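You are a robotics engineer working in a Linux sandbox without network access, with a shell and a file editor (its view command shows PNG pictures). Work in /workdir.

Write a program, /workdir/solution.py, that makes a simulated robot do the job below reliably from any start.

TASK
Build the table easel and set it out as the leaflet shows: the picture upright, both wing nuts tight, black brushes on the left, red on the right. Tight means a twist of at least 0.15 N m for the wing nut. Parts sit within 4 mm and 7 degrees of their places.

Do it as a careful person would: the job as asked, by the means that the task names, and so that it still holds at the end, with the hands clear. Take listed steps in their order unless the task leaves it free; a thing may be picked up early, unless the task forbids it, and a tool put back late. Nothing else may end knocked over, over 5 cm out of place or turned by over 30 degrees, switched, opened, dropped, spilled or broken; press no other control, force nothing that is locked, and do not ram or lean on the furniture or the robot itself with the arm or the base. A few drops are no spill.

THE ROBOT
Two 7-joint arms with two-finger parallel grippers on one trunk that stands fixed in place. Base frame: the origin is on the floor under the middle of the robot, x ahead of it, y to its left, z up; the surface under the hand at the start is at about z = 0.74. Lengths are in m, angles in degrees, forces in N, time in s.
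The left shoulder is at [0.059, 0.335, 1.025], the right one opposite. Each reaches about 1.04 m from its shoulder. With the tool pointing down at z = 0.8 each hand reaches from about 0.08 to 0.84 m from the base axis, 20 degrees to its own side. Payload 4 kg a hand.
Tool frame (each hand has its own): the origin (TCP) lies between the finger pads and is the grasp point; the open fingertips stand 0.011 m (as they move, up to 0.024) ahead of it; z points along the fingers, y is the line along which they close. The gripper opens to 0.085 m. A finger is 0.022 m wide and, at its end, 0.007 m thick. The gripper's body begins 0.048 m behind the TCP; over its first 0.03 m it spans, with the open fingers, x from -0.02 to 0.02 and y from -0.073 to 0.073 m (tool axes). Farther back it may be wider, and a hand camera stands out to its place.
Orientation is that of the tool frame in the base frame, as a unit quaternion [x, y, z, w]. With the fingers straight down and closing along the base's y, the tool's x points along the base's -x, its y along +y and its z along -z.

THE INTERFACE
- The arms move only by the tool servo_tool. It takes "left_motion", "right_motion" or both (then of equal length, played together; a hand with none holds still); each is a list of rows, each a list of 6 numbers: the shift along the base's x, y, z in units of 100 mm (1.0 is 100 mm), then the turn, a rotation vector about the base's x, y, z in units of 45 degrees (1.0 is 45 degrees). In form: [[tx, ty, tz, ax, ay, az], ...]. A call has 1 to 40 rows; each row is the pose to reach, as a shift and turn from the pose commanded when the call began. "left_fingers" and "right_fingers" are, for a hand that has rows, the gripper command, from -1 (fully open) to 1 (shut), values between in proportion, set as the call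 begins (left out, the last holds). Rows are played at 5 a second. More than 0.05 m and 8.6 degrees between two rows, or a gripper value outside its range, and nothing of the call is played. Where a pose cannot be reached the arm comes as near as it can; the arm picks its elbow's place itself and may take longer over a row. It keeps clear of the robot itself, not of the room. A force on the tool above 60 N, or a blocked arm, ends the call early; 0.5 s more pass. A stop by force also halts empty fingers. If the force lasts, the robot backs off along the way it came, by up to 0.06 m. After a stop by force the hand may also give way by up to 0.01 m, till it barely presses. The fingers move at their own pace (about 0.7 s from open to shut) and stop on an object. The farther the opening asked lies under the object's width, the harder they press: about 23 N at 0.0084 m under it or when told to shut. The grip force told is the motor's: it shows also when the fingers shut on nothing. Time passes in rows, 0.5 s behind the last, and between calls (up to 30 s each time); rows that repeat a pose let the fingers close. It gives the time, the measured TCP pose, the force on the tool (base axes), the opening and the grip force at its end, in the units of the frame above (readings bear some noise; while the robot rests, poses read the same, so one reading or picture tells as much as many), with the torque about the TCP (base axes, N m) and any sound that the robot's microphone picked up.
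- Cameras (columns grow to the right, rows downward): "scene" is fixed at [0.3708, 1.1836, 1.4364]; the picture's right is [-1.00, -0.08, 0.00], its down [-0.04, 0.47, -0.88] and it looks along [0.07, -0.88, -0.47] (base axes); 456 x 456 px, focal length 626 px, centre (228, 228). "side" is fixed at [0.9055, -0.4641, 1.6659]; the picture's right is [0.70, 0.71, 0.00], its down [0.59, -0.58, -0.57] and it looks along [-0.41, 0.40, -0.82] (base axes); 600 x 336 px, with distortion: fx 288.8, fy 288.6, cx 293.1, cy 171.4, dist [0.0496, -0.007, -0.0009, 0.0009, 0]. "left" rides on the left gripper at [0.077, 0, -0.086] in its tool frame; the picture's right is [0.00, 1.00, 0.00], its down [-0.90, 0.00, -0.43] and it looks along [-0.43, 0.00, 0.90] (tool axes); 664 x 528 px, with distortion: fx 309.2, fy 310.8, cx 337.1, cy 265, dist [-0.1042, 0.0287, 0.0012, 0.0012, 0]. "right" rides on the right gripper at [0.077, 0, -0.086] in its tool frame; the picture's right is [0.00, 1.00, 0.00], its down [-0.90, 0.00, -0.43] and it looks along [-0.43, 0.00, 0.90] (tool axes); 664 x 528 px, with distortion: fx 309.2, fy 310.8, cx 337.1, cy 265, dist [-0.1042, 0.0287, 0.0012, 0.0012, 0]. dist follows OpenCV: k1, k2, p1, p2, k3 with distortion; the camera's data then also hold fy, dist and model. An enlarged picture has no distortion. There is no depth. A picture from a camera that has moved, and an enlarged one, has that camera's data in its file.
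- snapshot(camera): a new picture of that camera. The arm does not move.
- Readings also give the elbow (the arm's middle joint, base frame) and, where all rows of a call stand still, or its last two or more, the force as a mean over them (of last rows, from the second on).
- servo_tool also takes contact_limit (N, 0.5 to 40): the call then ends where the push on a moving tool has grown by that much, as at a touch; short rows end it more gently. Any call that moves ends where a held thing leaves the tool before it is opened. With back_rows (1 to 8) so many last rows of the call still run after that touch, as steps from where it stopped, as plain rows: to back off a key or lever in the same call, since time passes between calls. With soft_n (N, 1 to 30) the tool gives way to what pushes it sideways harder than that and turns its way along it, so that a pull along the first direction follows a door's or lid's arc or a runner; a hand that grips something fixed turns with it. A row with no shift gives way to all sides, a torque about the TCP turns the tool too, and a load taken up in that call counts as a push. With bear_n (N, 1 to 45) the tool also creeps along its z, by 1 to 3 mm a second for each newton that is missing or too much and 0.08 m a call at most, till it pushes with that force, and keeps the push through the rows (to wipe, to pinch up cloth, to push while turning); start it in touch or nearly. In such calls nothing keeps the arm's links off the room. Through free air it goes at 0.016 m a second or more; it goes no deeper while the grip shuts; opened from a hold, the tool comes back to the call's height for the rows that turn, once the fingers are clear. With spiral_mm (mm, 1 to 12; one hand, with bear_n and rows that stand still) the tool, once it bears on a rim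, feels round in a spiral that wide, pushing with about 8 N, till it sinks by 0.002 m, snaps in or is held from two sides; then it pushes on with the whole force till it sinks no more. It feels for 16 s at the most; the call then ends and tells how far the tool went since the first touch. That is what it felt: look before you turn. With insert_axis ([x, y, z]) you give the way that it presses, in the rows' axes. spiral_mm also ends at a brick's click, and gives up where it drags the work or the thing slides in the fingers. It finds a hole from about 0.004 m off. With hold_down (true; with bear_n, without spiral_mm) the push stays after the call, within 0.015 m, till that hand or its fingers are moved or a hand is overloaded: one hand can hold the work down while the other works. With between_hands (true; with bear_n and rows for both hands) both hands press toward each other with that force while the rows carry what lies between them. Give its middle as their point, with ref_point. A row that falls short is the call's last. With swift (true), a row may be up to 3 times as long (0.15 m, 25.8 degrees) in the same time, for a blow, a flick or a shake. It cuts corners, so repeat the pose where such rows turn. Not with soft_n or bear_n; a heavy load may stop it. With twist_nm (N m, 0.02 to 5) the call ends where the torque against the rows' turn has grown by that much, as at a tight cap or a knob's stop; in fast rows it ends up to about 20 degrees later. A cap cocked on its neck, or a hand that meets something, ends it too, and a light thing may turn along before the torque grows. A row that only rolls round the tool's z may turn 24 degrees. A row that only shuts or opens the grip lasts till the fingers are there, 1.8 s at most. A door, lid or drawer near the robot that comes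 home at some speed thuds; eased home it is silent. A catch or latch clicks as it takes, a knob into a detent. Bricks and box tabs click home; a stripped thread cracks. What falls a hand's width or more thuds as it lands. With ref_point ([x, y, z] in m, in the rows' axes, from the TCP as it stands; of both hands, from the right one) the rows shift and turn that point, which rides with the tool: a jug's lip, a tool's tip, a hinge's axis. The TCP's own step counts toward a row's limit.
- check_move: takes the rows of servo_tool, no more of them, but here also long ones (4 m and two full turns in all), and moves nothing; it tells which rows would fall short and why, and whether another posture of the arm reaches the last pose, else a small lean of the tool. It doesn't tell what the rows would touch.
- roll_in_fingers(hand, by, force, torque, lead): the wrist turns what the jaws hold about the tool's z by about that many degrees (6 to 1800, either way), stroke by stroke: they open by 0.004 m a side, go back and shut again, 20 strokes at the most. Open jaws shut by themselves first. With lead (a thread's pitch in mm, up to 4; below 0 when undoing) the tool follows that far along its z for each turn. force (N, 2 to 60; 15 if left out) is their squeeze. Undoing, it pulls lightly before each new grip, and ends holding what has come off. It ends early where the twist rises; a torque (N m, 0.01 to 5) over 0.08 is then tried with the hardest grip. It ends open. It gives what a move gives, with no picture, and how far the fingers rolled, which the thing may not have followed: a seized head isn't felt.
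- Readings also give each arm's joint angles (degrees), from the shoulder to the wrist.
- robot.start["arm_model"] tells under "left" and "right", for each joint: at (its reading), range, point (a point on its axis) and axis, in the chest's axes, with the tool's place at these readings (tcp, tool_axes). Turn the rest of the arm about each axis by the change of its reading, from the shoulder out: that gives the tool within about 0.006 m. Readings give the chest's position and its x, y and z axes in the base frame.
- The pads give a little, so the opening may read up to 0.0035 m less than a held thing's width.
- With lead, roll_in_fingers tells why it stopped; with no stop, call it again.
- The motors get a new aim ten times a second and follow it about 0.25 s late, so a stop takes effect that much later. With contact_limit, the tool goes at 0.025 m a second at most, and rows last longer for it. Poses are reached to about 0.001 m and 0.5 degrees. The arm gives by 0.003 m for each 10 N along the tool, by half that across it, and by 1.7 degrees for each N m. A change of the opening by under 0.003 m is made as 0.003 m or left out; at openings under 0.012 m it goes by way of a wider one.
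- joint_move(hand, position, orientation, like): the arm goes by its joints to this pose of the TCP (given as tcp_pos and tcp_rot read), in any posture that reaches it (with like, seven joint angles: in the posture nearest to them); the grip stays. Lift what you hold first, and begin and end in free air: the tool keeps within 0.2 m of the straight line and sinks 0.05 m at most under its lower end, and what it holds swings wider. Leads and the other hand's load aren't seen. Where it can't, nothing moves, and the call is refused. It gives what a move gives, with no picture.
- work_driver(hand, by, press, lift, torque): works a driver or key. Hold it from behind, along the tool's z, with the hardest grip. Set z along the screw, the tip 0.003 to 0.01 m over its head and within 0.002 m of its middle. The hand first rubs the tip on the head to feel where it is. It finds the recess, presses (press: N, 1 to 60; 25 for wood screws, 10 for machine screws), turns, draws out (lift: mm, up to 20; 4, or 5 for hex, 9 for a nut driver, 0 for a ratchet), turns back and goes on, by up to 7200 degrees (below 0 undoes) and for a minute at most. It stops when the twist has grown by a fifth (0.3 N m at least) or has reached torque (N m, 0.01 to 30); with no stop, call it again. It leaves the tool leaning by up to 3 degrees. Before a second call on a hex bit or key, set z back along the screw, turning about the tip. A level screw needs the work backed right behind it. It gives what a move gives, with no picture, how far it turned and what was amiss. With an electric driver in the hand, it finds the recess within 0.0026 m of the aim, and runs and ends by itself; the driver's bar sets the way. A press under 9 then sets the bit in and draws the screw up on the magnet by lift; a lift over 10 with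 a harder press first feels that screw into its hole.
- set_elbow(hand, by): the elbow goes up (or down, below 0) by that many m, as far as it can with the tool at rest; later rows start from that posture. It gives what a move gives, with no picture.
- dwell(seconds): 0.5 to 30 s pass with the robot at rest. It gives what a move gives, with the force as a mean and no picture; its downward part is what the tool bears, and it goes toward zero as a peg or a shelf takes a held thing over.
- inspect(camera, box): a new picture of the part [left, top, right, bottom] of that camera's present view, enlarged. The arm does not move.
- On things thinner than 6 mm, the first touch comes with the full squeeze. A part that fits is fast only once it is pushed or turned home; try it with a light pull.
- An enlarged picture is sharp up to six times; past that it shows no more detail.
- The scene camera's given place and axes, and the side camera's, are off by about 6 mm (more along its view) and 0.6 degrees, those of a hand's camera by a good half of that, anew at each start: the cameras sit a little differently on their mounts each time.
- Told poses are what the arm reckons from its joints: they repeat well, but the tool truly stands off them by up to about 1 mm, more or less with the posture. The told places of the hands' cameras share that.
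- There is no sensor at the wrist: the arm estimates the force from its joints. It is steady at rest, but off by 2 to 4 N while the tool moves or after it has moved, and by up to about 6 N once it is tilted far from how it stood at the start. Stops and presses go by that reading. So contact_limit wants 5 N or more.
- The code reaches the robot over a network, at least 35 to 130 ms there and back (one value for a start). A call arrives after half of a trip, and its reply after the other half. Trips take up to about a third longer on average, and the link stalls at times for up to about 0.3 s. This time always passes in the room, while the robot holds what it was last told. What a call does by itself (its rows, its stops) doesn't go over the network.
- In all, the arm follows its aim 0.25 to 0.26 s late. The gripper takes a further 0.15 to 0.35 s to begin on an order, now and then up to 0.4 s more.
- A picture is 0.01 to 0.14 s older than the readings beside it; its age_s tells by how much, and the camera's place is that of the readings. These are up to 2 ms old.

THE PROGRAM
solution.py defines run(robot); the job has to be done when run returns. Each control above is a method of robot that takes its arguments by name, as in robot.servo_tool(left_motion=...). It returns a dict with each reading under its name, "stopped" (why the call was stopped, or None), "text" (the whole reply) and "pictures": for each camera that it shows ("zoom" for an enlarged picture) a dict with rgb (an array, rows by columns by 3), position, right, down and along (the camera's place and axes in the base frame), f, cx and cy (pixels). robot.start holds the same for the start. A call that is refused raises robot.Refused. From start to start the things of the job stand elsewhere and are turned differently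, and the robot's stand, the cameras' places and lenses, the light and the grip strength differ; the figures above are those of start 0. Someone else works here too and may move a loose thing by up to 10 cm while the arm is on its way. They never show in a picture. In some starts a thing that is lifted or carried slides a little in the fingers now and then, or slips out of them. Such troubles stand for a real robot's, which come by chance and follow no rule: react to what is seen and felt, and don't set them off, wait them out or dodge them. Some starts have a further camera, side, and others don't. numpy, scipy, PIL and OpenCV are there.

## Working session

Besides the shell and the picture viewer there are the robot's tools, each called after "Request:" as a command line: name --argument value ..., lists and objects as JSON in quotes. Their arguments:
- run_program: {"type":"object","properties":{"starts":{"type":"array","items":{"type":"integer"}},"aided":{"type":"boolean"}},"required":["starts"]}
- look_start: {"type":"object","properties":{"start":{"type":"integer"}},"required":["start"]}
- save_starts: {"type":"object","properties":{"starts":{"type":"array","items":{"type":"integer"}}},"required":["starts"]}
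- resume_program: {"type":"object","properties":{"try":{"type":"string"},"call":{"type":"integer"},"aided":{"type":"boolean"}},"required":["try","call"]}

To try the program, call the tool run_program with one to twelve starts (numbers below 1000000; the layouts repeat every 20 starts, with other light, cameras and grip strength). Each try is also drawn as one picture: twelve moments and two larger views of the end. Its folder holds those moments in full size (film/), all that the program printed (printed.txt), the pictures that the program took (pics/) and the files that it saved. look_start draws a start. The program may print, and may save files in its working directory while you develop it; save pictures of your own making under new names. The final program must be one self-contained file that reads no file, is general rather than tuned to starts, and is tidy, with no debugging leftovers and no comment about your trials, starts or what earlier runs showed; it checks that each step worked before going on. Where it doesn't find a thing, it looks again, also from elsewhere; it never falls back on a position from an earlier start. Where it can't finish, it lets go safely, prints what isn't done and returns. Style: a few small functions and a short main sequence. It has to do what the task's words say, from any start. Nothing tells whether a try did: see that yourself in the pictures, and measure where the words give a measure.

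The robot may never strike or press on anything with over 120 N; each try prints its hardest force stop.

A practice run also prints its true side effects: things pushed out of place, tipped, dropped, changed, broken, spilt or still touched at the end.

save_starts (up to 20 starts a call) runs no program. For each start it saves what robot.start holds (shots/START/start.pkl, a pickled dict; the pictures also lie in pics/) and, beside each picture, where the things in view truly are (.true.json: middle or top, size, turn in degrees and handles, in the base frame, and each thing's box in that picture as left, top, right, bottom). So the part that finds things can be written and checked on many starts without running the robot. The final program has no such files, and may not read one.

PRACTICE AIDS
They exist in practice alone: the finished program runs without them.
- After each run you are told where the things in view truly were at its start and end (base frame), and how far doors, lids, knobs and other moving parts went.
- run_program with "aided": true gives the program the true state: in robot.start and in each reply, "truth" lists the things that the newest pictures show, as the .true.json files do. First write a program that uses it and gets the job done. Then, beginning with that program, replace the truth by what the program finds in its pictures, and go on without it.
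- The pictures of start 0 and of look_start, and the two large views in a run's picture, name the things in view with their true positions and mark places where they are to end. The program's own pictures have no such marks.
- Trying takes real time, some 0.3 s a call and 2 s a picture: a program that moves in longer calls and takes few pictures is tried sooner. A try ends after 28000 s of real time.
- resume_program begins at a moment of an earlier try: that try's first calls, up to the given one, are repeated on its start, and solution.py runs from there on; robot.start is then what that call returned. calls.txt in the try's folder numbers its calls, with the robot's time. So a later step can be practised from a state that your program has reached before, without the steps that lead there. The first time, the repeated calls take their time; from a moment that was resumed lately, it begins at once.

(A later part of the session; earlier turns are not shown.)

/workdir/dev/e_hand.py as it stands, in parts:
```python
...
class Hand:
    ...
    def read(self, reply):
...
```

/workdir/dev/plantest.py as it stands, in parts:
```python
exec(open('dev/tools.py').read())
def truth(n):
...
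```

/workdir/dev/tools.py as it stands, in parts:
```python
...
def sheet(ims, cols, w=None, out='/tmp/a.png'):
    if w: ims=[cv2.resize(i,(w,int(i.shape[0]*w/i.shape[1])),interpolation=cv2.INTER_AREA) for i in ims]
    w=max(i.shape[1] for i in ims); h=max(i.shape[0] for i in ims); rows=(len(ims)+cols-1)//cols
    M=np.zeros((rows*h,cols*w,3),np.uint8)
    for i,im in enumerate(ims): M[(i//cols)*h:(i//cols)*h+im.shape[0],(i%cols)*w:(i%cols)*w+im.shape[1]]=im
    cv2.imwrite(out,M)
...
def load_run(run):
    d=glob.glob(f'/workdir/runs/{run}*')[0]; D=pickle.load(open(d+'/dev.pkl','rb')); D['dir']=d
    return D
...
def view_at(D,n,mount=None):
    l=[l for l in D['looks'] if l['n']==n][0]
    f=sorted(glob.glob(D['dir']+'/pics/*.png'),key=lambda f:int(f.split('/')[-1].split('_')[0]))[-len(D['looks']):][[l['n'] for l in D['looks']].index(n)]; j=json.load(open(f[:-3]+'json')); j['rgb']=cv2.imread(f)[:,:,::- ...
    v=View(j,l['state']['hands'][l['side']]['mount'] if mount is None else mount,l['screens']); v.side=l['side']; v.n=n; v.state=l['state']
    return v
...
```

Request:
run_program --starts '[1,2,3,4,5,7,8,9,12,16]'

```text
start 1: the program ran to its end; ended at 117 s after 60 calls; force stops 0; side effects: te upright0 is still touched; picture: runs/021_start1/film.png
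truly, at the start (base frame, m): easel base middle [0.499, 0.053, 0.77], turned -84.0 degrees; easel upright middle [0.585, 0.43, 0.859], turned -86.0 degrees; ledge peg middle [0.438, -0.167, 0.761], turned -91.0 degrees; steel washer middle [0.433, -0.267, 0.756], turned -91.0 degrees; blue water pot middle [0.492, -0.468, 0.761], turned 73.0 degrees; easel upright middle [0.593, 0.31, 0.859], turned -86.0 degrees; ledge peg middle [0.438, -0.217, 0.761], turned -91.0 degrees; steel washer middle [0.433, -0.317, 0.756], turned -91.0 degrees; blue water pot middle [0.687, -0.4, 0.761], turned -116.0 degrees; easel ledge middle [0.481, 0.362, 0.757], turned -86.0 degrees; painted landscape block middle [0.536, 0.366, 0.798], turned -86.0 degrees; easel clamp bar middle [0.771, 0.382, 0.747], turned 99.0 degrees; easel head rail middle [0.353, 0.353, 0.758], turned -86.0 degrees; four well china palette middle [0.495, -0.242, 0.754], turned -91.0 degrees; black mop paintbrush middle [0.612, -0.168, 0.83], turned -91.0 degrees; black mop paintbrush middle [0.611, -0.268, 0.83], turned -91.0 degrees
truly, at the end (base frame, m): easel base middle [0.499, 0.053, 0.77], turned -84.0 degrees; easel upright middle [0.585, 0.43, 0.934], turned -86.0 degrees; ledge peg middle [0.438, -0.167, 0.761], turned -91.0 degrees; steel washer middle [0.433, -0.267, 0.756], turned -91.0 degrees; blue water pot middle [0.492, -0.468, 0.761], turned 73.0 degrees; easel upright middle [0.579, 0.001, 0.875], turned -84.0 degrees; ledge peg middle [0.438, -0.217, 0.761], turned -91.0 degrees; steel washer middle [0.433, -0.317, 0.756], turned -91.0 degrees; blue water pot middle [0.687, -0.4, 0.761], turned -116.0 degrees; easel ledge middle [0.481, 0.362, 0.757], turned -86.0 degrees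; painted landscape block middle [0.536, 0.366, 0.798], turned -86.0 degrees; easel clamp bar middle [0.771, 0.382, 0.747], turned 99.0 degrees; easel head rail middle [0.353, 0.353, 0.758], turned -86.0 degrees; four well china palette middle [0.495, -0.242, 0.754], turned -91.0 degrees; black mop paintbrush middle [0.612, -0.168, 0.83], turned -91.0 degrees; black mop paintbrush middle [0.611, -0.268, 0.83], turned -91.0 degrees
[59 117s] EXC 54, in _answer < 68, in call < 1382, in call < 842, in swing < 804, in travel < 1346, in fit Refused: it found no way there; nothing moved
[59 117s] real 136 cpu 14.7

start 2: the program ran to its end; ended at 45 s after 19 calls; force stops 0; side effects: none; picture: runs/021_start2/film.png
truly, at the start (base frame, m): easel base middle [0.61, -0.09, 0.77], turned -89.0 degrees; easel upright middle [0.695, 0.259, 0.859], turned -91.0 degrees; ledge peg middle [0.534, -0.315, 0.761], turned -90.0 degrees; steel washer middle [0.53, -0.415, 0.756], turned -90.0 degrees; blue water pot middle [0.794, -0.44, 0.761], turned 78.0 degrees; easel upright middle [0.693, 0.139, 0.859], turned -91.0 degrees; ledge peg middle [0.534, -0.365, 0.761], turned -90.0 degrees; steel washer middle [0.53, -0.465, 0.756], turned -90.0 degrees; blue water pot middle [0.412, -0.382, 0.761], turned -49.0 degrees; easel ledge middle [0.586, 0.201, 0.757], turned -91.0 degrees; painted landscape block middle [0.641, 0.2, 0.798], turned -91.0 degrees; easel clamp bar middle [0.521, 0.202, 0.758], turned -91.0 degrees; easel head rail middle [0.458, 0.203, 0.758], turned -91.0 degrees; four well china palette middle [0.591, -0.39, 0.754], turned -90.0 degrees; black mop paintbrush middle [0.708, -0.315, 0.83], turned -90.0 degrees; black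 mop paintbrush middle [0.708, -0.415, 0.83], turned -90.0 degrees
truly, at the end (base frame, m): easel base middle [0.61, -0.09, 0.77], turned -89.0 degrees; easel upright middle [0.695, 0.259, 0.859], turned -91.0 degrees; ledge peg middle [0.534, -0.315, 0.761], turned -90.0 degrees; steel washer middle [0.53, -0.415, 0.756], turned -90.0 degrees; blue water pot middle [0.794, -0.44, 0.761], turned 78.0 degrees; easel upright middle [0.693, 0.139, 0.859], turned -91.0 degrees; ledge peg middle [0.534, -0.365, 0.761], turned -90.0 degrees; steel washer middle [0.53, -0.465, 0.756], turned -90.0 degrees; blue water pot middle [0.412, -0.382, 0.761], turned -49.0 degrees; easel ledge middle [0.586, 0.201, 0.757], turned -91.0 degrees; painted landscape block middle [0.641, 0.2, 0.798], turned -91.0 degrees; easel clamp bar middle [0.521, 0.202, 0.758], turned -91.0 degrees; easel head rail middle [0.458, 0.203, 0.758], turned -91.0 degrees; four well china palette middle [0.591, -0.39, 0.754], turned -90.0 degrees; black mop paintbrush middle [0.708, -0.315, 0.83], turned -90.0 degrees; black mop paintbrush middle [0.708, -0.415, 0.83], turned -90.0 degrees
[19 45s] EXC 976, in calibrate < 998, in survey < 1438, in body < 1429, in dev_run <run_path>.Trouble: the base does not look as it should
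[19 45s] real 42.6 cpu 5.45

start 3: the program ran to its end; ended at 257 s after 152 calls; force stops 0; side effects: none; picture: runs/021_start3/film.png
truly, at the start (base frame, m): easel base middle [0.477, -0.024, 0.77], turned -89.0 degrees; easel upright middle [0.556, 0.352, 0.859], turned -88.0 degrees; ledge peg middle [0.373, -0.301, 0.761], turned -85.0 degrees; steel washer middle [0.378, -0.401, 0.756], turned -85.0 degrees; blue water pot middle [0.646, -0.299, 0.761], turned 161.0 degrees; easel upright middle [0.56, 0.232, 0.859], turned -88.0 degrees; ledge peg middle [0.378, -0.351, 0.761], turned -85.0 degrees; steel washer middle [0.383, -0.451, 0.756], turned -85.0 degrees; blue water pot middle [0.279, -0.163, 0.761], turned -103.0 degrees; easel ledge middle [0.45, 0.289, 0.757], turned -88.0 degrees; painted landscape block middle [0.505, 0.291, 0.798], turned -88.0 degrees; easel clamp bar middle [0.385, 0.287, 0.758], turned -88.0 degrees; easel head rail middle [0.322, 0.285, 0.758], turned -88.0 degrees; four well china palette middle [0.437, -0.371, 0.754], turned -85.0 degrees; black mop paintbrush middle [0.547, -0.286, 0.83], turned -85.0 degrees; black mop paintbrush middle [0.556, -0.385, 0.83], turned -85.0 degrees
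truly, at the end (base frame, m): easel base middle [0.477, -0.024, 0.77], turned -89.0 degrees; easel upright middle [0.556, 0.352, 0.859], turned -88.0 degrees; ledge peg middle [0.373, -0.302, 0.761], turned -85.0 degrees; steel washer middle [0.378, -0.401, 0.756], turned -85.0 degrees; blue water pot middle [0.646, -0.299, 0.761], turned 161.0 degrees; easel upright middle [0.61, 0.235, 0.774], turned -88.0 degrees; ledge peg middle [0.378, -0.351, 0.761], turned -85.0 degrees; blue water pot middle [0.279, -0.163, 0.761], turned -103.0 degrees; easel ledge middle [0.45, 0.289, 0.757], turned -88.0 degrees; painted landscape block middle [0.505, 0.315, 0.798], turned -89.0 degrees; easel clamp bar middle [0.385, 0.287, 0.758], turned -88.0 degrees; easel head rail middle [0.322, 0.285, 0.758], turned -88.0 degrees; four well china palette middle [0.413, -0.025, 0.768], turned -89.0 degrees; black mop paintbrush middle [0.546, 0.106, 0.844], turned -10.0 degrees; black mop paintbrush middle [0.492, 0.104, 0.844], turned -89.0 degrees; red sable paintbrush middle [0.551, -0.15, 0.84], turned -59.0 degrees
[152 257s] real 327 cpu 22.1

start 4: the program ran to its end; ended at 112 s after 75 calls; force stops 0; side effects: te upright0 is still touched; picture: runs/021_start4/film.png
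truly, at the start (base frame, m): easel base middle [0.505, -0.09, 0.77], turned -90.0 degrees; easel upright middle [0.601, 0.254, 0.859], turned -92.0 degrees; ledge peg middle [0.43, -0.335, 0.761], turned -89.0 degrees; steel washer middle [0.428, -0.435, 0.756], turned -89.0 degrees; blue water pot middle [0.676, -0.208, 0.761], turned -85.0 degrees; easel upright middle [0.597, 0.134, 0.859], turned -92.0 degrees; ledge peg middle [0.431, -0.385, 0.761], turned -89.0 degrees; steel washer middle [0.429, -0.485, 0.756], turned -89.0 degrees; blue water pot middle [0.352, -0.19, 0.761], turned -117.0 degrees; easel ledge middle [0.491, 0.197, 0.757], turned -92.0 degrees; painted landscape block middle [0.546, 0.195, 0.798], turned -92.0 degrees; easel clamp bar middle [0.426, 0.199, 0.758], turned -92.0 degrees; easel head rail middle [0.363, 0.2, 0.758], turned -92.0 degrees; four well china palette middle [0.489, -0.409, 0.754], turned -89.0 degrees; black mop paintbrush middle [0.604, -0.332, 0.83], turned -89.0 degrees; black mop paintbrush middle [0.606, -0.432, 0.83], turned -89.0 degrees
truly, at the end (base frame, m): easel base middle [0.505, -0.09, 0.77], turned -90.0 degrees; easel upright middle [0.602, 0.243, 0.887], turned -92.0 degrees; ledge peg middle [0.43, -0.335, 0.761], turned -89.0 degrees; steel washer middle [0.428, -0.435, 0.756], turned -89.0 degrees; blue water pot middle [0.676, -0.208, 0.761], turned -85.0 degrees; easel upright middle [0.58, -0.15, 0.875], turned -90.0 degrees; ledge peg middle [0.431, -0.385, 0.761], turned -89.0 degrees; steel washer middle [0.429, -0.485, 0.756], turned -89.0 degrees; blue water pot middle [0.352, -0.19, 0.761], turned -117.0 degrees; easel ledge middle [0.491, 0.197, 0.757], turned -92.0 degrees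; painted landscape block middle [0.546, 0.195, 0.798], turned -92.0 degrees; easel clamp bar middle [0.426, 0.199, 0.758], turned -92.0 degrees; easel head rail middle [0.363, 0.201, 0.758], turned -92.0 degrees; four well china palette middle [0.489, -0.409, 0.754], turned -89.0 degrees; black mop paintbrush middle [0.604, -0.332, 0.83], turned -89.0 degrees; black mop paintbrush middle [0.606, -0.432, 0.83], turned -89.0 degrees
[75 112s] EXC 811, in travel < 1452, in body < 1429, in dev_run < 1301, in put_in < 1350, in fit < 1445, in body <run_path>.Trouble: the arm fell short
[75 112s] real 163 cpu 14.9

start 5: the program ran to its end; ended at 467 s after 315 calls; force stops 0; side effects: none; picture: runs/021_start5/film.png
truly, at the start (base frame, m): easel base middle [0.461, -0.004, 0.77], turned -91.0 degrees; easel upright middle [0.563, 0.368, 0.859], turned -87.0 degrees; ledge peg middle [0.384, -0.215, 0.761], turned -90.0 degrees; steel washer middle [0.38, -0.315, 0.756], turned -90.0 degrees; blue water pot middle [0.628, -0.307, 0.761], turned 36.0 degrees; easel upright middle [0.569, 0.248, 0.859], turned -87.0 degrees; ledge peg middle [0.384, -0.265, 0.761], turned -90.0 degrees; steel washer middle [0.38, -0.365, 0.756], turned -90.0 degrees; blue water pot middle [0.477, -0.543, 0.761], turned 23.0 degrees; easel ledge middle [0.458, 0.302, 0.757], turned -87.0 degrees; painted landscape block middle [0.513, 0.305, 0.798], turned -87.0 degrees; easel clamp bar middle [0.733, 0.119, 0.747], turned 57.0 degrees; easel head rail middle [0.33, 0.295, 0.758], turned -87.0 degrees; four well china palette middle [0.441, -0.29, 0.754], turned -90.0 degrees; black mop paintbrush middle [0.558, -0.215, 0.83], turned -90.0 degrees; black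 mop paintbrush middle [0.558, -0.315, 0.83], turned -90.0 degrees
truly, at the end (base frame, m): easel base middle [0.514, -0.02, 0.77], turned -112.0 degrees; easel upright middle [0.606, 0.008, 0.875], turned -112.0 degrees; ledge peg middle [0.59, 0.015, 0.816], turned -124.0 degrees; steel washer middle [0.377, -0.32, 0.756], turned -95.0 degrees; blue water pot middle [0.628, -0.307, 0.761], turned 36.0 degrees; easel upright middle [0.561, -0.103, 0.875], turned -112.0 degrees; ledge peg middle [0.546, -0.096, 0.816], turned -112.0 degrees; steel washer middle [0.373, -0.37, 0.756], turned -95.0 degrees; blue water pot middle [0.477, -0.543, 0.761], turned 23.0 degrees; easel ledge middle [0.475, 0.01, 0.772], turned -112.0 degrees; painted landscape block middle [0.53, -0.002, 0.812], turned -103.0 degrees; easel clamp bar middle [0.733, 0.119, 0.747], turned 57.0 degrees; easel head rail middle [0.33, 0.295, 0.758], turned -87.0 degrees; four well china palette middle [0.445, -0.288, 0.754], turned -92.0 degrees; black mop paintbrush middle [0.568, -0.234, 0.83], turned -89.0 degrees; black mop paintbrush middle [0.559, -0.333, 0.83], turned -103.0 degrees
[315 467s] real 717 cpu 40

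start 7: the program ran to its end; ended at 251 s after 143 calls; force stops 0; side effects: te brush1 is still touched; picture: runs/021_start7/film.png
truly, at the start (base frame, m): easel base middle [0.487, -0.046, 0.77], turned -87.0 degrees; easel upright middle [0.608, 0.313, 0.859], turned -88.0 degrees; ledge peg middle [0.437, -0.272, 0.761], turned -90.0 degrees; steel washer middle [0.433, -0.372, 0.756], turned -90.0 degrees; blue water pot middle [0.782, 0.01, 0.761], turned 91.0 degrees; easel upright middle [0.613, 0.193, 0.859], turned -88.0 degrees; ledge peg middle [0.437, -0.322, 0.761], turned -90.0 degrees; steel washer middle [0.432, -0.422, 0.756], turned -90.0 degrees; blue water pot middle [0.659, -0.116, 0.761], turned 170.0 degrees; easel ledge middle [0.503, 0.249, 0.757], turned -88.0 degrees; painted landscape block middle [0.558, 0.251, 0.798], turned -88.0 degrees; easel clamp bar middle [0.438, 0.246, 0.758], turned -88.0 degrees; easel head rail middle [0.375, 0.243, 0.758], turned -88.0 degrees; four well china palette middle [0.494, -0.348, 0.754], turned -90.0 degrees; black mop paintbrush middle [0.611, -0.274, 0.83], turned -90.0 degrees; black mop paintbrush middle [0.611, -0.374, 0.83], turned -90.0 degrees
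truly, at the end (base frame, m): easel base middle [0.487, -0.046, 0.77], turned -87.0 degrees; easel upright middle [0.558, 0.018, 0.875], turned -87.0 degrees; ledge peg middle [0.434, -0.267, 0.753], turned -85.0 degrees; steel washer middle [0.434, -0.379, 0.756], turned -90.0 degrees; blue water pot middle [0.782, 0.01, 0.761], turned 91.0 degrees; easel upright middle [0.564, -0.102, 0.875], turned -87.0 degrees; ledge peg middle [0.439, -0.33, 0.761], turned -90.0 degrees; steel washer middle [0.435, -0.429, 0.756], turned -90.0 degrees; blue water pot middle [0.659, -0.116, 0.761], turned 170.0 degrees; easel ledge middle [0.503, 0.249, 0.757], turned -88.0 degrees; painted landscape block middle [0.558, 0.251, 0.798], turned -88.0 degrees; easel clamp bar middle [0.438, 0.246, 0.758], turned -88.0 degrees; easel head rail middle [0.375, 0.243, 0.758], turned -88.0 degrees; four well china palette middle [0.422, -0.05, 0.768], turned -87.0 degrees; black mop paintbrush middle [0.552, 0.085, 0.844], turned -52.0 degrees; black mop paintbrush middle [0.615, -0.37, 0.862], turned -105.0 degrees
[143 251s] EXC 811, in travel < 1452, in body < 1429, in dev_run < 1301, in put_in < 1350, in fit < 1445, in body <run_path>.Trouble: the arm fell short
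[143 251s] real 321 cpu 23.2

start 8: the program ran to its end; ended at 488 s after 327 calls; force stops 0; side effects: none; picture: runs/021_start8/film.png
truly, at the start (base frame, m): easel base middle [0.465, 0.117, 0.77], turned -96.0 degrees; easel upright middle [0.537, 0.486, 0.859], turned -90.0 degrees; ledge peg middle [0.384, -0.115, 0.761], turned -90.0 degrees; steel washer middle [0.38, -0.215, 0.756], turned -90.0 degrees; blue water pot middle [0.282, -0.007, 0.761], turned -87.0 degrees; easel upright middle [0.537, 0.366, 0.859], turned -90.0 degrees; ledge peg middle [0.384, -0.165, 0.761], turned -90.0 degrees; steel washer middle [0.38, -0.265, 0.756], turned -90.0 degrees; blue water pot middle [0.301, -0.386, 0.761], turned 60.0 degrees; easel ledge middle [0.429, 0.425, 0.757], turned -90.0 degrees; painted landscape block middle [0.484, 0.425, 0.798], turned -90.0 degrees; easel clamp bar middle [0.364, 0.425, 0.758], turned -90.0 degrees; easel head rail middle [0.301, 0.425, 0.758], turned -90.0 degrees; four well china palette middle [0.441, -0.19, 0.754], turned -90.0 degrees; black mop paintbrush middle [0.558, -0.115, 0.83], turned -90.0 degrees; black mop paintbrush middle [0.558, -0.215, 0.83], turned -90.0 degrees
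truly, at the end (base frame, m): easel base middle [0.465, 0.117, 0.77], turned -96.0 degrees; easel upright middle [0.545, 0.169, 0.875], turned -96.0 degrees; ledge peg middle [0.529, 0.171, 0.815], turned -102.0 degrees; steel washer middle [0.396, -0.221, 0.756], turned -89.0 degrees; blue water pot middle [0.282, -0.007, 0.761], turned -87.0 degrees; easel upright middle [0.534, 0.05, 0.875], turned -96.0 degrees; ledge peg middle [0.517, 0.051, 0.815], turned -105.0 degrees; steel washer middle [0.396, -0.271, 0.756], turned -89.0 degrees; blue water pot middle [0.301, -0.386, 0.761], turned 60.0 degrees; easel ledge middle [0.524, 0.111, 0.834], turned -96.0 degrees; painted landscape block middle [0.484, 0.423, 0.798], turned -90.0 degrees; easel clamp bar middle [0.364, 0.425, 0.758], turned -90.0 degrees; easel head rail middle [0.301, 0.425, 0.758], turned -90.0 degrees; four well china palette middle [0.457, -0.196, 0.754], turned -89.0 degrees; black mop paintbrush middle [0.577, -0.12, 0.83], turned -88.0 degrees; black mop paintbrush middle [0.633, -0.272, 0.751], turned 46.0 degrees
[327 488s] real 698 cpu 35.5

start 9: the program ran to its end; ended at 444 s after 304 calls; force stops 0; side effects: none; picture: runs/021_start9/film.png
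truly, at the start (base frame, m): easel base middle [0.604, 0.015, 0.77], turned -95.0 degrees; easel upright middle [0.705, 0.39, 0.859], turned -89.0 degrees; ledge peg middle [0.534, -0.215, 0.761], turned -90.0 degrees; steel washer middle [0.53, -0.315, 0.756], turned -90.0 degrees; blue water pot middle [0.438, -0.08, 0.761], turned -130.0 degrees; easel upright middle [0.707, 0.27, 0.859], turned -89.0 degrees; ledge peg middle [0.534, -0.265, 0.761], turned -90.0 degrees; steel washer middle [0.53, -0.365, 0.756], turned -90.0 degrees; blue water pot middle [0.653, -0.496, 0.761], turned -88.0 degrees; easel ledge middle [0.598, 0.328, 0.757], turned -89.0 degrees; painted landscape block middle [0.653, 0.329, 0.798], turned -89.0 degrees; easel clamp bar middle [0.533, 0.328, 0.758], turned -89.0 degrees; easel head rail middle [0.47, 0.327, 0.758], turned -89.0 degrees; four well china palette middle [0.591, -0.29, 0.754], turned -90.0 degrees; black mop paintbrush middle [0.708, -0.215, 0.83], turned -90.0 degrees; black mop paintbrush middle [0.708, -0.315, 0.83], turned -90.0 degrees
truly, at the end (base frame, m): easel base middle [0.607, 0.015, 0.77], turned -95.0 degrees; easel upright middle [0.687, 0.068, 0.875], turned -95.0 degrees; ledge peg middle [0.669, 0.069, 0.816], turned -102.0 degrees; steel washer middle [0.53, -0.315, 0.756], turned -90.0 degrees; blue water pot middle [0.438, -0.08, 0.761], turned -130.0 degrees; easel upright middle [0.676, -0.052, 0.875], turned -95.0 degrees; ledge peg middle [0.659, -0.05, 0.816], turned -101.0 degrees; steel washer middle [0.53, -0.365, 0.756], turned -90.0 degrees; blue water pot middle [0.653, -0.496, 0.761], turned -88.0 degrees; easel ledge middle [0.599, 0.331, 0.757], turned -88.0 degrees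; painted landscape block middle [0.653, 0.329, 0.798], turned -89.0 degrees; easel clamp bar middle [0.532, 0.328, 0.758], turned -88.0 degrees; easel head rail middle [0.47, 0.327, 0.758], turned -89.0 degrees; four well china palette middle [0.544, 0.02, 0.768], turned -95.0 degrees; black mop paintbrush middle [0.69, 0.136, 0.844], turned -65.0 degrees; black mop paintbrush middle [0.639, 0.143, 0.844], turned -66.0 degrees
[304 444s] real 640 cpu 28.7

start 12: the program ran to its end; ended at 365 s after 221 calls; force stops 0; side effects: none; picture: runs/021_start12/film.png
truly, at the start (base frame, m): easel base middle [0.382, -0.093, 0.77], turned -94.0 degrees; easel upright middle [0.504, 0.261, 0.859], turned -89.0 degrees; ledge peg middle [0.317, -0.314, 0.761], turned -92.0 degrees; steel washer middle [0.31, -0.413, 0.756], turned -92.0 degrees; blue water pot middle [0.599, -0.435, 0.761], turned 174.0 degrees; easel upright middle [0.507, 0.141, 0.859], turned -89.0 degrees; ledge peg middle [0.316, -0.364, 0.761], turned -92.0 degrees; steel washer middle [0.309, -0.463, 0.756], turned -92.0 degrees; blue water pot middle [0.699, -0.085, 0.761], turned -24.0 degrees; easel ledge middle [0.398, 0.198, 0.757], turned -89.0 degrees; painted landscape block middle [0.453, 0.2, 0.798], turned -89.0 degrees; easel clamp bar middle [0.333, 0.197, 0.758], turned -89.0 degrees; easel head rail middle [0.27, 0.196, 0.758], turned -89.0 degrees; four well china palette middle [0.372, -0.39, 0.754], turned -92.0 degrees; black mop paintbrush middle [0.491, -0.319, 0.83], turned -92.0 degrees; black mop paintbrush middle [0.488, -0.419, 0.83], turned -92.0 degrees
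truly, at the end (base frame, m): easel base middle [0.383, -0.093, 0.77], turned -95.0 degrees; easel upright middle [0.463, -0.039, 0.875], turned -95.0 degrees; ledge peg middle [0.446, -0.038, 0.816], turned -95.0 degrees; steel washer middle [0.31, -0.413, 0.756], turned -92.0 degrees; blue water pot middle [0.599, -0.435, 0.761], turned 174.0 degrees; easel upright middle [0.453, -0.159, 0.875], turned -95.0 degrees; ledge peg middle [0.315, -0.364, 0.761], turned -91.0 degrees; steel washer middle [0.309, -0.463, 0.756], turned -92.0 degrees; blue water pot middle [0.699, -0.085, 0.761], turned -24.0 degrees; easel ledge middle [0.398, 0.198, 0.757], turned -89.0 degrees; painted landscape block middle [0.453, 0.199, 0.798], turned -89.0 degrees; easel clamp bar middle [0.333, 0.197, 0.758], turned -89.0 degrees; easel head rail middle [0.27, 0.196, 0.758], turned -89.0 degrees; four well china palette middle [0.319, -0.088, 0.768], turned -95.0 degrees; black mop paintbrush middle [0.466, 0.029, 0.844], turned 25.0 degrees; black mop paintbrush middle [0.488, -0.419, 0.83], turned -92.0 degrees
[221 365s] real 497 cpu 29.3

start 16: the program ran to its end; ended at 104 s after 57 calls; force stops 0; side effects: te upright0 is still touched; picture: runs/021_start16/film.png
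truly, at the start (base frame, m): easel base middle [0.404, -0.036, 0.77], turned -83.0 degrees; easel upright middle [0.508, 0.32, 0.859], turned -90.0 degrees; ledge peg middle [0.334, -0.265, 0.761], turned -90.0 degrees; steel washer middle [0.33, -0.365, 0.756], turned -90.0 degrees; blue water pot middle [0.553, -0.504, 0.761], turned 86.0 degrees; easel upright middle [0.508, 0.2, 0.859], turned -90.0 degrees; ledge peg middle [0.334, -0.315, 0.761], turned -90.0 degrees; steel washer middle [0.33, -0.415, 0.756], turned -90.0 degrees; blue water pot middle [0.283, -0.361, 0.767], turned -100.0 degrees; easel ledge middle [0.4, 0.26, 0.757], turned -90.0 degrees; painted landscape block middle [0.455, 0.26, 0.798], turned -90.0 degrees; easel clamp bar middle [0.335, 0.26, 0.758], turned -90.0 degrees; easel head rail middle [0.272, 0.26, 0.758], turned -90.0 degrees; four well china palette middle [0.391, -0.34, 0.754], turned -90.0 degrees; black mop paintbrush middle [0.508, -0.265, 0.83], turned -90.0 degrees; black mop paintbrush middle [0.508, -0.365, 0.83], turned -90.0 degrees
truly, at the end (base frame, m): easel base middle [0.404, -0.036, 0.77], turned -83.0 degrees; easel upright middle [0.509, 0.32, 0.886], turned -91.0 degrees; ledge peg middle [0.334, -0.265, 0.761], turned -90.0 degrees; steel washer middle [0.33, -0.365, 0.756], turned -90.0 degrees; blue water pot middle [0.553, -0.504, 0.761], turned 86.0 degrees; easel upright middle [0.485, -0.085, 0.875], turned -83.0 degrees; ledge peg middle [0.334, -0.315, 0.761], turned -90.0 degrees; steel washer middle [0.33, -0.415, 0.756], turned -90.0 degrees; blue water pot middle [0.283, -0.361, 0.767], turned -100.0 degrees; easel ledge middle [0.4, 0.26, 0.757], turned -90.0 degrees; painted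 landscape block middle [0.455, 0.26, 0.798], turned -90.0 degrees; easel clamp bar middle [0.335, 0.26, 0.758], turned -90.0 degrees; easel head rail middle [0.272, 0.26, 0.758], turned -90.0 degrees; four well china palette middle [0.391, -0.34, 0.754], turned -90.0 degrees; black mop paintbrush middle [0.508, -0.265, 0.83], turned -90.0 degrees; black mop paintbrush middle [0.508, -0.365, 0.83], turned -90.0 degrees
[57 104s] EXC 811, in travel < 1452, in body < 1429, in dev_run < 807, in travel < 1346, in fit < 1445, in body <run_path>.Trouble: the arm fell short
[57 104s] real 140 cpu 14.7
```

```bash
cd /workdir; for s in 1 2 3 4 5 7 8 9 12 16; do echo "== $s"; grep -E "TROUBLE|EXC|short|thud|left the tool|done|calibrate|tray|reach" runs/021_start$s/log.txt | sed -e 's/=== checkpoint//; s/; the commanded pose is now the measured one//' | awk '/ done /{d=d" "$4; next} {if(d!="")print "   done"d; d=""; print} END{if(d!="")print "   done"d}' | cut -c1-170; done
```

```text
== 1
[20 46s] calibrate right [ 1.1  -0.97 -5.05  0.22 -0.2  -0.03] <497.0 53.4 740.1|0.0 0.0 5.8> 0.766
[22 51s] small tray <492.8 -241.8 739.9|0.0 0.0 -0.5> 0.81 0.984
[29 66s] calibrate left [ 1.46  3.37 -0.95 -0.12  0.18  0.13] <497.8 53.4 740.2|-0.0 0.0 5.8> 0.839
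[31 72s] wood tray <480.9 362.4 740.1|0.0 -0.0 4.0> 0.51 0.867
   done upright
[59 117s] EXC 54, in _answer < 68, in call < 1382, in call < 842, in swing < 804, in travel < 1346, in fit Refused: it found no way there; nothing moved
== 2
[19 45s] calibrate right [8.39 8.31 4.38 0.17 0.07 0.08] <286.7 -351.6 740.1|0.0 -0.0 -0.3> 0.173
[19 45s] EXC 976, in calibrate < 998, in survey < 1438, in body < 1429, in dev_run <run_path>.Trouble: the base does not look as it should
== 3
[19 46s] calibrate right [-2.18 -0.93 -1.58  0.23  0.11  0.05] <476.9 -24.9 740.2|0.0 0.0 1.3> 0.775
[21 52s] small tray <436.4 -372.0 740.0|-0.0 -0.0 5.4> 0.777 0.931
[28 65s] calibrate left [-0.27 -0.14 -0.01  0.29  0.05  0.02] <476.9 -23.6 740.0|0.0 0.0 1.1> 0.759
[30 70s] wood tray <450.8 289.8 740.1|0.0 0.0 1.7> 0.486 0.772
[45 95s] TROUBLE upright the upright did not enter its seat
   done palette brush brush brush brush
== 4
[14 26s] calibrate right [-0.94 -2.58 -0.04 -0.06  0.16 -0.57] <503.5 -89.5 740.2|-0.0 0.0 0.6> 0.821
[16 32s] small tray <486.5 -407.6 740.0|0.0 0.0 1.5> 0.819 0.958
[23 43s] calibrate left [-3.52 -3.56 -0.27 -0.08  0.35  0.09] <504.1 -90.1 740.3|-0.0 -0.0 -0.0> 0.842
[25 48s] wood tray <490.1 196.8 740.0|0.0 0.0 -1.7> 0.526 0.797
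   done upright
[71 106s] TROUBLE upright the upright did not enter its seat
[75 112s] short <588.8 253.9 904.6|2.0 138.8 -1.0> <592.9 245.7 929.4|1.6 136.9 -3.9> [-10.1  24.5 -27.8 123.8 121.7  18.1  53.5] [-16.22  29.91 -37.85 124.24 116.23  26.
[75 112s] EXC 811, in travel < 1452, in body < 1429, in dev_run < 1301, in put_in < 1350, in fit < 1445, in body <run_path>.Trouble: the arm fell short
== 5
[20 46s] calibrate right [-3.51 -0.45 -7.78  0.22  0.01 -0.04] <461.0 -3.6 740.2|0.0 -0.0 -0.7> 0.717
[22 51s] small tray <440.8 -289.9 740.0|-0.0 -0.0 0.4> 0.798 0.878
[29 64s] calibrate left [0.88 2.36 5.72 0.02 0.15 0.11] <460.2 -5.3 740.5|-0.0 -0.0 -1.2> 0.834
[31 68s] wood tray <458.6 300.7 740.1|0.0 -0.0 2.8> 0.506 0.871
   done upright upright peg peg ledge picture
[224 334s] TROUBLE clamp bar the clamp bar is not where it was
[247 362s] TROUBLE palette the palette did not enter its seat
[261 382s]   * servo_tool stopped in row 3 (right hand): the held thing left the tool
   done brush
[280 413s] TROUBLE brush the fingers missed the brush
[289 425s] TROUBLE brush the fingers missed the brush
   done brush
== 7
[19 46s] calibrate right [ 1.68 -2.45 -0.23  0.15 -0.28  0.01] <485.9 -46.5 740.1|0.0 0.0 3.1> 0.736
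[21 52s] small tray <492.7 -347.5 740.0|-0.0 -0.0 -0.4> 0.775 0.963
[28 66s] calibrate left [-1.86 -5.31  1.57 -0.15  0.42  0.07] <486.1 -46.8 740.2|-0.0 0.0 3.0> 0.812
[30 71s] wood tray <502.6 248.0 740.1|-0.0 -0.0 2.2> 0.468 0.8
   done upright upright
[79 155s] TROUBLE peg there is no room to hold the base
   done palette brush
[140 246s] TROUBLE brush the brush did not enter its seat
[143 251s] short <598.6 -373.1 855.5|0.4 138.1 -0.3> <604.8 -369.5 871.8|0.5 136.3 0.6> [-28.1  34.6 -28.3 126.  158.3  22.6  33.6] [-30.68  37.23 -32.29 126.46 151.19  2
[143 251s] EXC 811, in travel < 1452, in body < 1429, in dev_run < 1301, in put_in < 1350, in fit < 1445, in body <run_path>.Trouble: the arm fell short
== 8
[19 45s] calibrate right [ 0.03  1.62  3.82  0.28  0.14 -0.29] <465.1 116.5 740.2|0.0 0.0 -5.8> 0.848
[21 50s] small tray <441.7 -190.8 740.1|-0.0 -0.0 0.0> 0.827 0.963
[28 64s] calibrate left [-0.18  2.97 -5.36 -0.07  0.32 -0.13] <464.9 116.9 740.3|0.0 0.0 -5.8> 0.853
[30 70s] wood tray <429.5 425.0 740.1|0.0 0.0 0.2> 0.524 0.815
   done upright upright peg peg ledge
[214 334s] TROUBLE picture the picture did not enter its seat
[242 365s] TROUBLE palette the palette could not be lined up
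[250 379s] TROUBLE brush there is no clear way for the arm
[272 411s] TROUBLE brush the brush did not enter its seat
   done brush
[321 480s] TROUBLE brush the brush did not enter its seat
== 9
[14 27s] calibrate right [-0.03 -2.61 -1.14  0.1   0.39 -0.21] <606.7 14.4 739.9|0.0 0.0 -5.2> 0.738
[16 32s] small tray <592.4 -290.3 739.8|0.0 -0.0 0.3> 0.781 0.963
[23 45s] calibrate left [ 2.55 -2.42 -0.9   0.29 -0.    0.  ] <605.3 15.9 740.0|-0.0 0.0 -5.1> 0.771
[25 50s] wood tray <599.0 329.5 740.0|0.0 0.0 1.1> 0.516 0.873
   done upright upright peg peg
[200 288s] TROUBLE ledge the ledge stuck on its way
   done palette brush brush brush
[298 437s]   * servo_tool stopped in row 8 (right hand): the held thing left the tool
[298 437s] short <608.1 -115.1 913.0|5.5 130.0 -2.9> <607.0 -113.6 912.4|5.5 129.8 -3.2> [ 25.2  34.2 -17.2 115.2 105.1  41.7  46.1] [ 13.42  37.69 -33.74 114.84 106.63  
[298 437s] TROUBLE brush stopped in row 8 (right hand): the held thing left the tool
== 12
[14 26s] calibrate right [ 0.44 -1.84 -4.54 -0.19  0.1  -0.05] <381.6 -94.5 740.0|-0.0 0.0 -4.6> 0.762
[16 32s] small tray <371.2 -391.0 740.0|0.0 -0.0 -1.8> 0.674 0.932
[23 47s] calibrate left [ 0.7   2.08  4.15  0.24 -0.09  0.07] <381.7 -92.9 739.9|0.0 0.0 -4.5> 0.828
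[25 52s] wood tray <397.4 198.3 739.9|0.0 -0.0 1.1> 0.545 0.796
   done upright upright peg
[131 219s] TROUBLE peg there is no room to hold the base
   done palette brush
[177 296s] TROUBLE brush no grip on the brush is within reach
   done brush brush
== 16
[14 27s] calibrate right [-2.56  2.7  -2.36  0.21  0.1  -0.2 ] <402.5 -35.8 740.1|-0.0 0.0 7.7> 0.845
[16 32s] small tray <389.8 -339.8 740.0|-0.0 -0.0 0.5> 0.748 0.989
[23 46s] calibrate left [ 1.35 -2.55  3.42  0.23  0.11 -0.28] <401.8 -35.5 739.9|0.0 0.0 7.2> 0.725
[25 52s] wood tray <397.8 259.4 740.0|0.0 0.0 -0.3> 0.533 0.691
   done upright
[54 101s] TROUBLE upright there is no clear way for the arm
[57 104s] short <495.0 318.9 901.9|0.3 129.9 -0.1> <501.5 319.1 926.7|0.9 128.8 0.0> [ 64.7  67.1 -28.3  40.7  79.4  76.6  82.8] [ 64.83  67.79 -27.32  42.87  78.46  75.1
[57 104s] EXC 811, in travel < 1452, in body < 1429, in dev_run < 807, in travel < 1346, in fit < 1445, in body <run_path>.Trouble: the arm fell short
```

```bash
cd /workdir; sh(){ echo "== $1"; awk -v a=$2 -v b=$3 '{n=substr($1,2)+0} n>=a&&n<=b' runs/021_start$1/log.txt | grep -v "^ \|shove" | sed 's/servo_tool stopped in//; s/ [0-9]*s\]/]/' | cut -c1-150; }; sh 3 33 45; sh 4 62 71;  sh 9 190 200; sh 8 205 214; sh 5 236 261
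```

```text
== 3
[33] lying upright <2.0 -1.4 -0.1|-0.0 -0.2 -0.5> 1
[36] gripped 18 18 [-0.9  0.  -1.8]
[37] lifted 18 [-0.7  0.3 -2.4] [-0.02 -0.08 -0.06]
[38] === checkpoint hover upright
[39] held upright <1.3 -0.0 0.5|-0.1 0.1 0.1> 0.902
[39]   group 1 inf <-0.2 -0.5 -0.5|-0.0 -0.1 -0.1> 0.763
[39]   group 1 0.085 <0.3 -0.2 -0.5|0.0 -0.2 -0.0> 0.729
[39] off <-0.6 1.0 41.1|0.0 0.2 0.4>
[41] held upright <1.3 -0.0 0.6|-0.1 0.1 0.1> 0.885
[41]   group 1 0.085 <-0.0 -0.0 0.0|0.1 -0.1 0.0> 0.731
[41] off <-1.0 0.0 37.7|0.1 0.3 -0.1>
[43] held upright <1.4 -0.0 0.7|-0.1 0.1 0.1> 0.934
[43]   group 1 0.085 <-0.1 0.1 0.2|0.1 0.0 0.0> 0.771
[43] off <-0.0 -0.2 33.3|0.0 0.2 -0.1>
[44]   *  row 15 (left hand): TOUCH
[44] feed 29.6 stop [-0.44  0.21 -0.9 ] [-0.05 -0.04 -0.22] <0.6 -0.1 29.6|-0.1 0.0 0.1>
[45]   *  row 9 (left hand): TOUCH
[45] feed 29.8 stop [ 0.45  0.09 -0.73] [ 0.01  0.02 -0.06] <-0.6 0.6 29.8|-0.1 -0.0 0.1>
[45] TROUBLE upright the upright did not enter its seat
== 4
[62] gripped 18 18 [0.7 0.6 0.8]
[63] lifted 18 [1.7 0.  0.7] [-0.07  0.38 -0.14]
[64] === checkpoint hover upright
[65] held upright <0.6 -0.0 -0.1|-0.2 -0.5 0.1> 0.984
[65]   group 2 inf <-0.5 -0.1 0.5|0.2 0.1 -0.2> 0.871
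[65]   upright <0.0 -0.3 -0.3|-0.2 1.1 0.0> 0.929
[65]   group 2 0.085 <0.3 0.3 -0.5|-0.2 -0.0 -0.0> 0.9
[65] off <1.7 -0.0 41.3|0.5 -0.5 0.1>
[67] held upright <0.7 0.0 -0.1|-0.1 -0.6 0.1> 0.967
[67]   group 2 0.085 <0.1 0.2 0.0|-0.2 -0.0 -0.1> 0.918
[67] off <0.9 -0.4 36.7|0.3 -0.2 0.2>
[69] held upright <0.7 0.0 -0.1|-0.1 -0.6 0.1> 0.951
[69]   group 2 0.085 <-0.0 0.1 -0.0|-0.1 0.0 -0.0> 0.884
[69] off <-0.1 0.1 33.2|-0.0 0.2 0.1>
[70]   *  row 14 (left hand): TOUCH
[70] feed 29.6 stop [1.49 2.5  1.22] [-0.32  0.2  -0.33] <-0.7 0.1 29.6|0.0 0.2 0.3>
[71]   *  row 10 (left hand): TOUCH
[71] feed 29.5 stop [1.25 1.9  0.86] [-0.3   0.18 -0.27] <0.1 -0.4 29.5|-0.1 -0.1 -0.4>
[71] TROUBLE upright the upright did not enter its seat
== 9
[190] held ledge <0.1 -0.2 0.3|-0.4 0.1 0.3> 0.982
[190]   group 5 0.085 <-4.3 -5.1 2.8|0.0 0.0 0.0> 0.359
[190] off <4.7 5.2 152.4|-0.1 0.0 0.0>
[192] held ledge <0.0 -0.2 0.3|-0.4 0.1 0.2> 0.982
[192]   group 5 0.085 <1.2 3.4 1.4|-0.3 0.0 -0.6> 0.667
[192] off <-0.7 -3.5 149.8|0.3 0.0 0.7>
[194] held ledge <0.1 -0.2 0.3|-0.4 0.1 0.2> 0.965
[194]   group 5 0.085 <0.0 0.0 0.0|-0.0 0.0 0.0> 0
[194] off <0.1 0.5 154.9|0.0 0.0 0.2>
[196] held ledge <0.1 -0.2 0.3|-0.4 0.1 0.2> 0.976
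[196]   group 5 0.085 <-0.0 0.4 0.6|-0.1 0.0 0.0> 0.556
[196] off <0.8 -0.6 150.4|0.1 0.0 0.1>
[197] feed 141 None [-3.05  0.08  0.26] [ 0.11 -0.14  0.67] <0.5 0.2 140.8|0.1 -0.0 0.0>
[198]   *  row 9 (left hand): TOUCH
[198] feed 125 stop [-2.3  -0.23  2.16] [ 0.06 -0.01  0.57] <0.3 1.3 124.9|-0.4 -0.0 0.2>
[199]   *  row 5 (left hand): TOUCH
[199] feed 122 stop [ 0.16 -0.58  1.46] [0.55 0.23 0.37] <-0.6 -0.8 121.9|0.8 0.1 -0.1>
[200]   *  row 5 (left hand): TOUCH
[200] feed 124 stop [-3.24 -0.33  2.26] [ 0.39 -0.09  0.72] <0.7 -0.3 123.6|-0.7 -0.2 -0.0>
[200] TROUBLE ledge the ledge stuck on its way
== 8
[205] gripped 11.9 12 [0.4 0.7 1.3]
[206] lifted 11.9 [ 0.   0.5 -1.6] [ 0.09 -0.18 -0.14]
[207] === checkpoint hover picture
[208] held picture <1.0 0.1 0.7|-0.0 -0.3 0.0> 0.814
[208]   group 6 inf <-0.6 0.6 0.3|-0.1 0.1 0.0> 0.723
[208]   upright <0.0 -0.0 -0.0|-0.0 0.9 0.1> 0
[208]   upright <-0.0 -0.2 -0.0|0.2 0.9 0.5> 0.904
[208]   group 6 0.085 <2.7 -1.2 -4.0|0.1 -0.3 0.4> 0.628
[208] off <-1.1 0.8 27.4|-0.5 0.6 -0.1>
[210] held picture <1.0 0.1 0.7|-0.0 0.2 0.0> 0.953
[210]   group 6 0.085 <0.1 0.1 -5.3|0.3 -0.0 -0.2> 0.615
[210] off <0.3 0.8 24.3|0.3 0.1 0.2>
[212] held picture <1.1 0.1 0.9|-0.0 0.1 -0.0> 0.953
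[212]   group 6 0.085 <0.1 0.1 -0.7|0.1 -0.2 -0.1> 0.58
[212] off <-0.2 0.8 16.4|0.2 0.3 0.4>
[213]   *  row 16 (left hand): TOUCH
[213] feed 9.76 stop [-1.42  0.19  2.14] [ 0.08 -0.2   0.11] <-0.6 -0.0 9.8|-0.0 -0.1 -0.1>
[214]   *  row 8 (left hand): TOUCH
[214] feed 9.38 stop [-0.94  0.63  1.65] [ 0.07 -0.18  0.11] <-0.7 -0.0 9.4|-0.2 0.2 0.1>
[214] TROUBLE picture the picture did not enter its seat
== 5
[236] held palette <0.5 0.0 -0.0|-0.0 0.2 -0.1> 0.584 <-4.0 0.0 -0.3|-0.0 -0.1 -0.1> 0.765
[236]   group 7 inf <1.0 -0.4 -0.9|-0.3 -0.2 -0.5> 0.148
[236]   group 7 inf <-0.0 -0.2 -0.3|-0.3 0.0 -0.0> 0.156
[236]   upright <0.0 0.0 0.0|-0.1 0.9 -0.7> 0
[236]   upright <0.0 -0.0 0.0|-0.1 1.6 0.2> 0
[236]   group 7 0.085 <5.6 3.4 4.0|0.1 0.0 0.4> 0.386
[236] off <-6.8 -7.9 15.2|0.4 -0.1 0.1>
[238] held palette <-0.1 -0.0 0.1|-0.0 0.1 -0.0> 0.75 <-4.7 -0.0 0.2|0.0 -0.0 -0.1> 0.91
[238]   group 7 0.085 <0.4 -0.1 -0.6|0.0 0.0 0.2> 0.27
[238] off <-0.3 -4.1 14.3|0.3 -0.2 -0.1>
[240] held palette <0.0 -0.0 -0.0|-0.0 0.1 0.0> 0.941
[240]   group 7 0.085 <-0.2 -0.1 -0.6|-0.2 0.3 0.1> 0.269
[240] off <1.6 -0.7 14.8|-0.1 -0.7 -0.3>
[242] held palette <0.0 -0.0 -0.0|-0.1 0.1 0.0> 0.94
[242]   group 7 0.085 <1.3 -5.1 3.6|-0.2 -0.1 -0.7> 0.33
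[242] off <-0.3 4.6 11.4|0.2 -0.4 0.7>
[244] held palette <0.0 -0.1 -0.2|-0.1 0.1 -0.0> 0.909
[244]   group 7 0.085 <-0.1 -2.5 2.6|0.5 0.1 0.5> 0.432
[244] off <0.2 7.4 8.5|0.3 -0.4 -0.2>
[246] held palette <0.1 -0.1 -0.2|-0.1 -0.1 -0.1> 0.909
[246]   group 7 0.085 <-0.4 -0.2 -0.8|0.6 0.1 -0.3> 0.369
[246] off <-1.3 0.1 9.5|-0.9 0.5 0.5>
[247]   *  row 7 (right hand): TOUCH
[247] feed 9.46 stop [ 0.86  1.49 -0.  ] [-0.17  0.13 -0.11] <-1.2 -0.6 9.5|-0.2 -0.2 0.1>
[247] TROUBLE palette the palette did not enter its seat
[253] plan brush 1.98 right <-8.1 4.7 108.4|35.9 134.1 -13.8> <0.0 0.0 0.0|0.0 0.0 30.0>
[257] lying brush <-6.3 -7.6 0.0|-0.3 0.2 3.0> 0.447
[260] gripped 10.9 10.4 [ 0.4 -3.4 -0.7]
[261]   *  row 3 (right hand): the held thing left the tool; the commanded pose is now the measured one
[261] lifted 0 [ 3.1  1.4 -1.9] [-0.14 -0.03 -0.44]
```

```bash
cd /workdir; sh(){ echo "== $1"; awk -v a=$2 -v b=$3 '{n=substr($1,2)+0} n>=a&&n<=b' runs/021_start$1/log.txt | grep -v "^ \|shove\|upright <" | sed 's/servo_tool stopped in//; s/ [0-9]*s\]/]/' | cut -c1-130; }; sh 5 206 235; sh 9 177 188; python3 - <<'E'
exec(open('dev/tools.py').read())
ims=[]
for run,ns in (('021_start9',(188,190,196,202)),('021_start5',(207,220,224,229))):
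    D=load_run(run); L=np.array([l['n'] for l in D['looks']])
    for n in ns:
        v=view_at(D,L[abs(L-n).argmin()]); im=np.ascontiguousarray(v.rgb[:,:,::-1]); cv2.putText(im,run[4:]+' '+str(v.n),(5,25),0,.9,(0,255,255),2); ims.append(im)
sheet(ims,4,380)
E
```

```text
== 5
[206] lying picture <-0.4 0.4 0.1|0.0 -0.0 0.1> 1
[209] gripped 11.9 12 [-0.4 -0.2  1.5]
[210] lifted 11.9 [-0.2  0.2 -0.8] [-0.06 -0.16 -0.2 ]
[211] === checkpoint hover picture
[212] held picture <0.5 0.0 0.5|-0.0 0.0 0.0> 0.878
[212]   group 6 inf <0.4 -0.4 0.1|0.3 -0.1 -0.1> 0.2
[212]   group 6 inf <0.2 -0.0 -0.0|0.0 -0.1 0.0> 0.19
[212]   group 6 0.085 <-0.0 -0.2 1.8|-0.1 -0.3 0.1> 0.594
[212] off <0.8 0.7 20.9|0.0 0.9 -0.1>
[214] held picture <0.5 0.1 0.7|-0.0 0.3 0.0> 0.959
[214]   group 6 0.085 <0.0 0.1 2.3|0.3 -0.6 0.2> 0.368
[214] off <0.2 0.4 16.9|-0.2 0.4 -0.2>
[215] feed 4.73 None [-0.17 -0.22 -0.3 ] [ 0.16 -0.18 -0.09] <-0.6 -0.5 4.7|-0.0 0.0 -0.2>
[216] feed 3.33 None [-0.01  0.    0.3 ] [ 0.11 -0.22 -0.04] <-0.6 -0.4 3.3|-0.0 0.0 -0.2>
[217] feed -4.07 None [-0.7  -0.88 -0.22] [ 0.27 -0.11  0.01] <-0.5 -0.2 -4.1|-0.0 0.0 -0.2>
[221]   group 7 inf <0.6 -0.1 0.1|0.1 -0.0 0.3> 0.175
[221]   group 7 inf <0.1 0.3 0.3|0.1 0.1 0.1> 0.173
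[221] seated picture <0.2 -3.5 1.1|-2.6 0.2 0.7> 0.298
[221] === checkpoint done picture
[221] plan clamp bar 1.33 left <-0.0 4.6 19.5|116.4 116.4 -20.5> <0.0 0.0 0.0|0.0 0.0 0.0>
[224] lying clamp bar <-1.0 1.8 -0.2|0.0 0.1 -0.9> 0.238
[224] TROUBLE clamp bar the clamp bar is not where it was
[226] plan palette 1.03 right <0.0 -0.0 24.4|127.3 127.3 -0.0> <0.0 0.0 0.0|0.0 0.0 0.0>
[230] lying palette <-4.5 -5.3 0.3|-0.0 0.1 -3.2> 0.649
[233] gripped 45.9 46 [ 1.6 -0.2  2.2]
[234] lifted 45.9 [ 2.7 -0.4 -0.5] [ 0.08  0.44 -0.07]
[235] === checkpoint hover palette
== 9
[178] lying ledge <-0.2 -1.2 0.1|0.0 0.1 -0.2> 0.976
[181] gripped 48 48 [-1.3  0.   1.7]
[182] lifted 48 [-1.5 -1.1  0. ] [0.35 0.12 0.12]
[183] === checkpoint hover ledge
[184] held ledge <0.2 -0.3 0.3|-0.4 0.1 0.3> 0.918
[184]   group 5 inf <-2.6 1.1 0.9|-0.2 -0.1 -0.1> 0.619
[184]   group 5 0.085 <0.0 0.0 0.0|0.0 0.0 0.0> 0
[184] off <2.3 -1.9 160.0|0.0 -0.3 0.1>
[186] held ledge <0.1 -0.2 0.3|-0.4 0.1 0.3> 0.959
[186]   group 5 0.085 <0.0 0.0 0.0|-0.0 -0.0 -0.0> 0
[186] off <0.1 0.2 155.2|0.1 -0.3 0.1>
[188] held ledge <0.0 -0.2 0.3|-0.4 0.2 0.2> 0.965
[188]   group 5 0.085 <1.4 2.0 1.2|-0.2 0.0 0.1> 0.822
[188] off <-0.4 -1.7 150.4|0.1 -0.3 0.1>
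```

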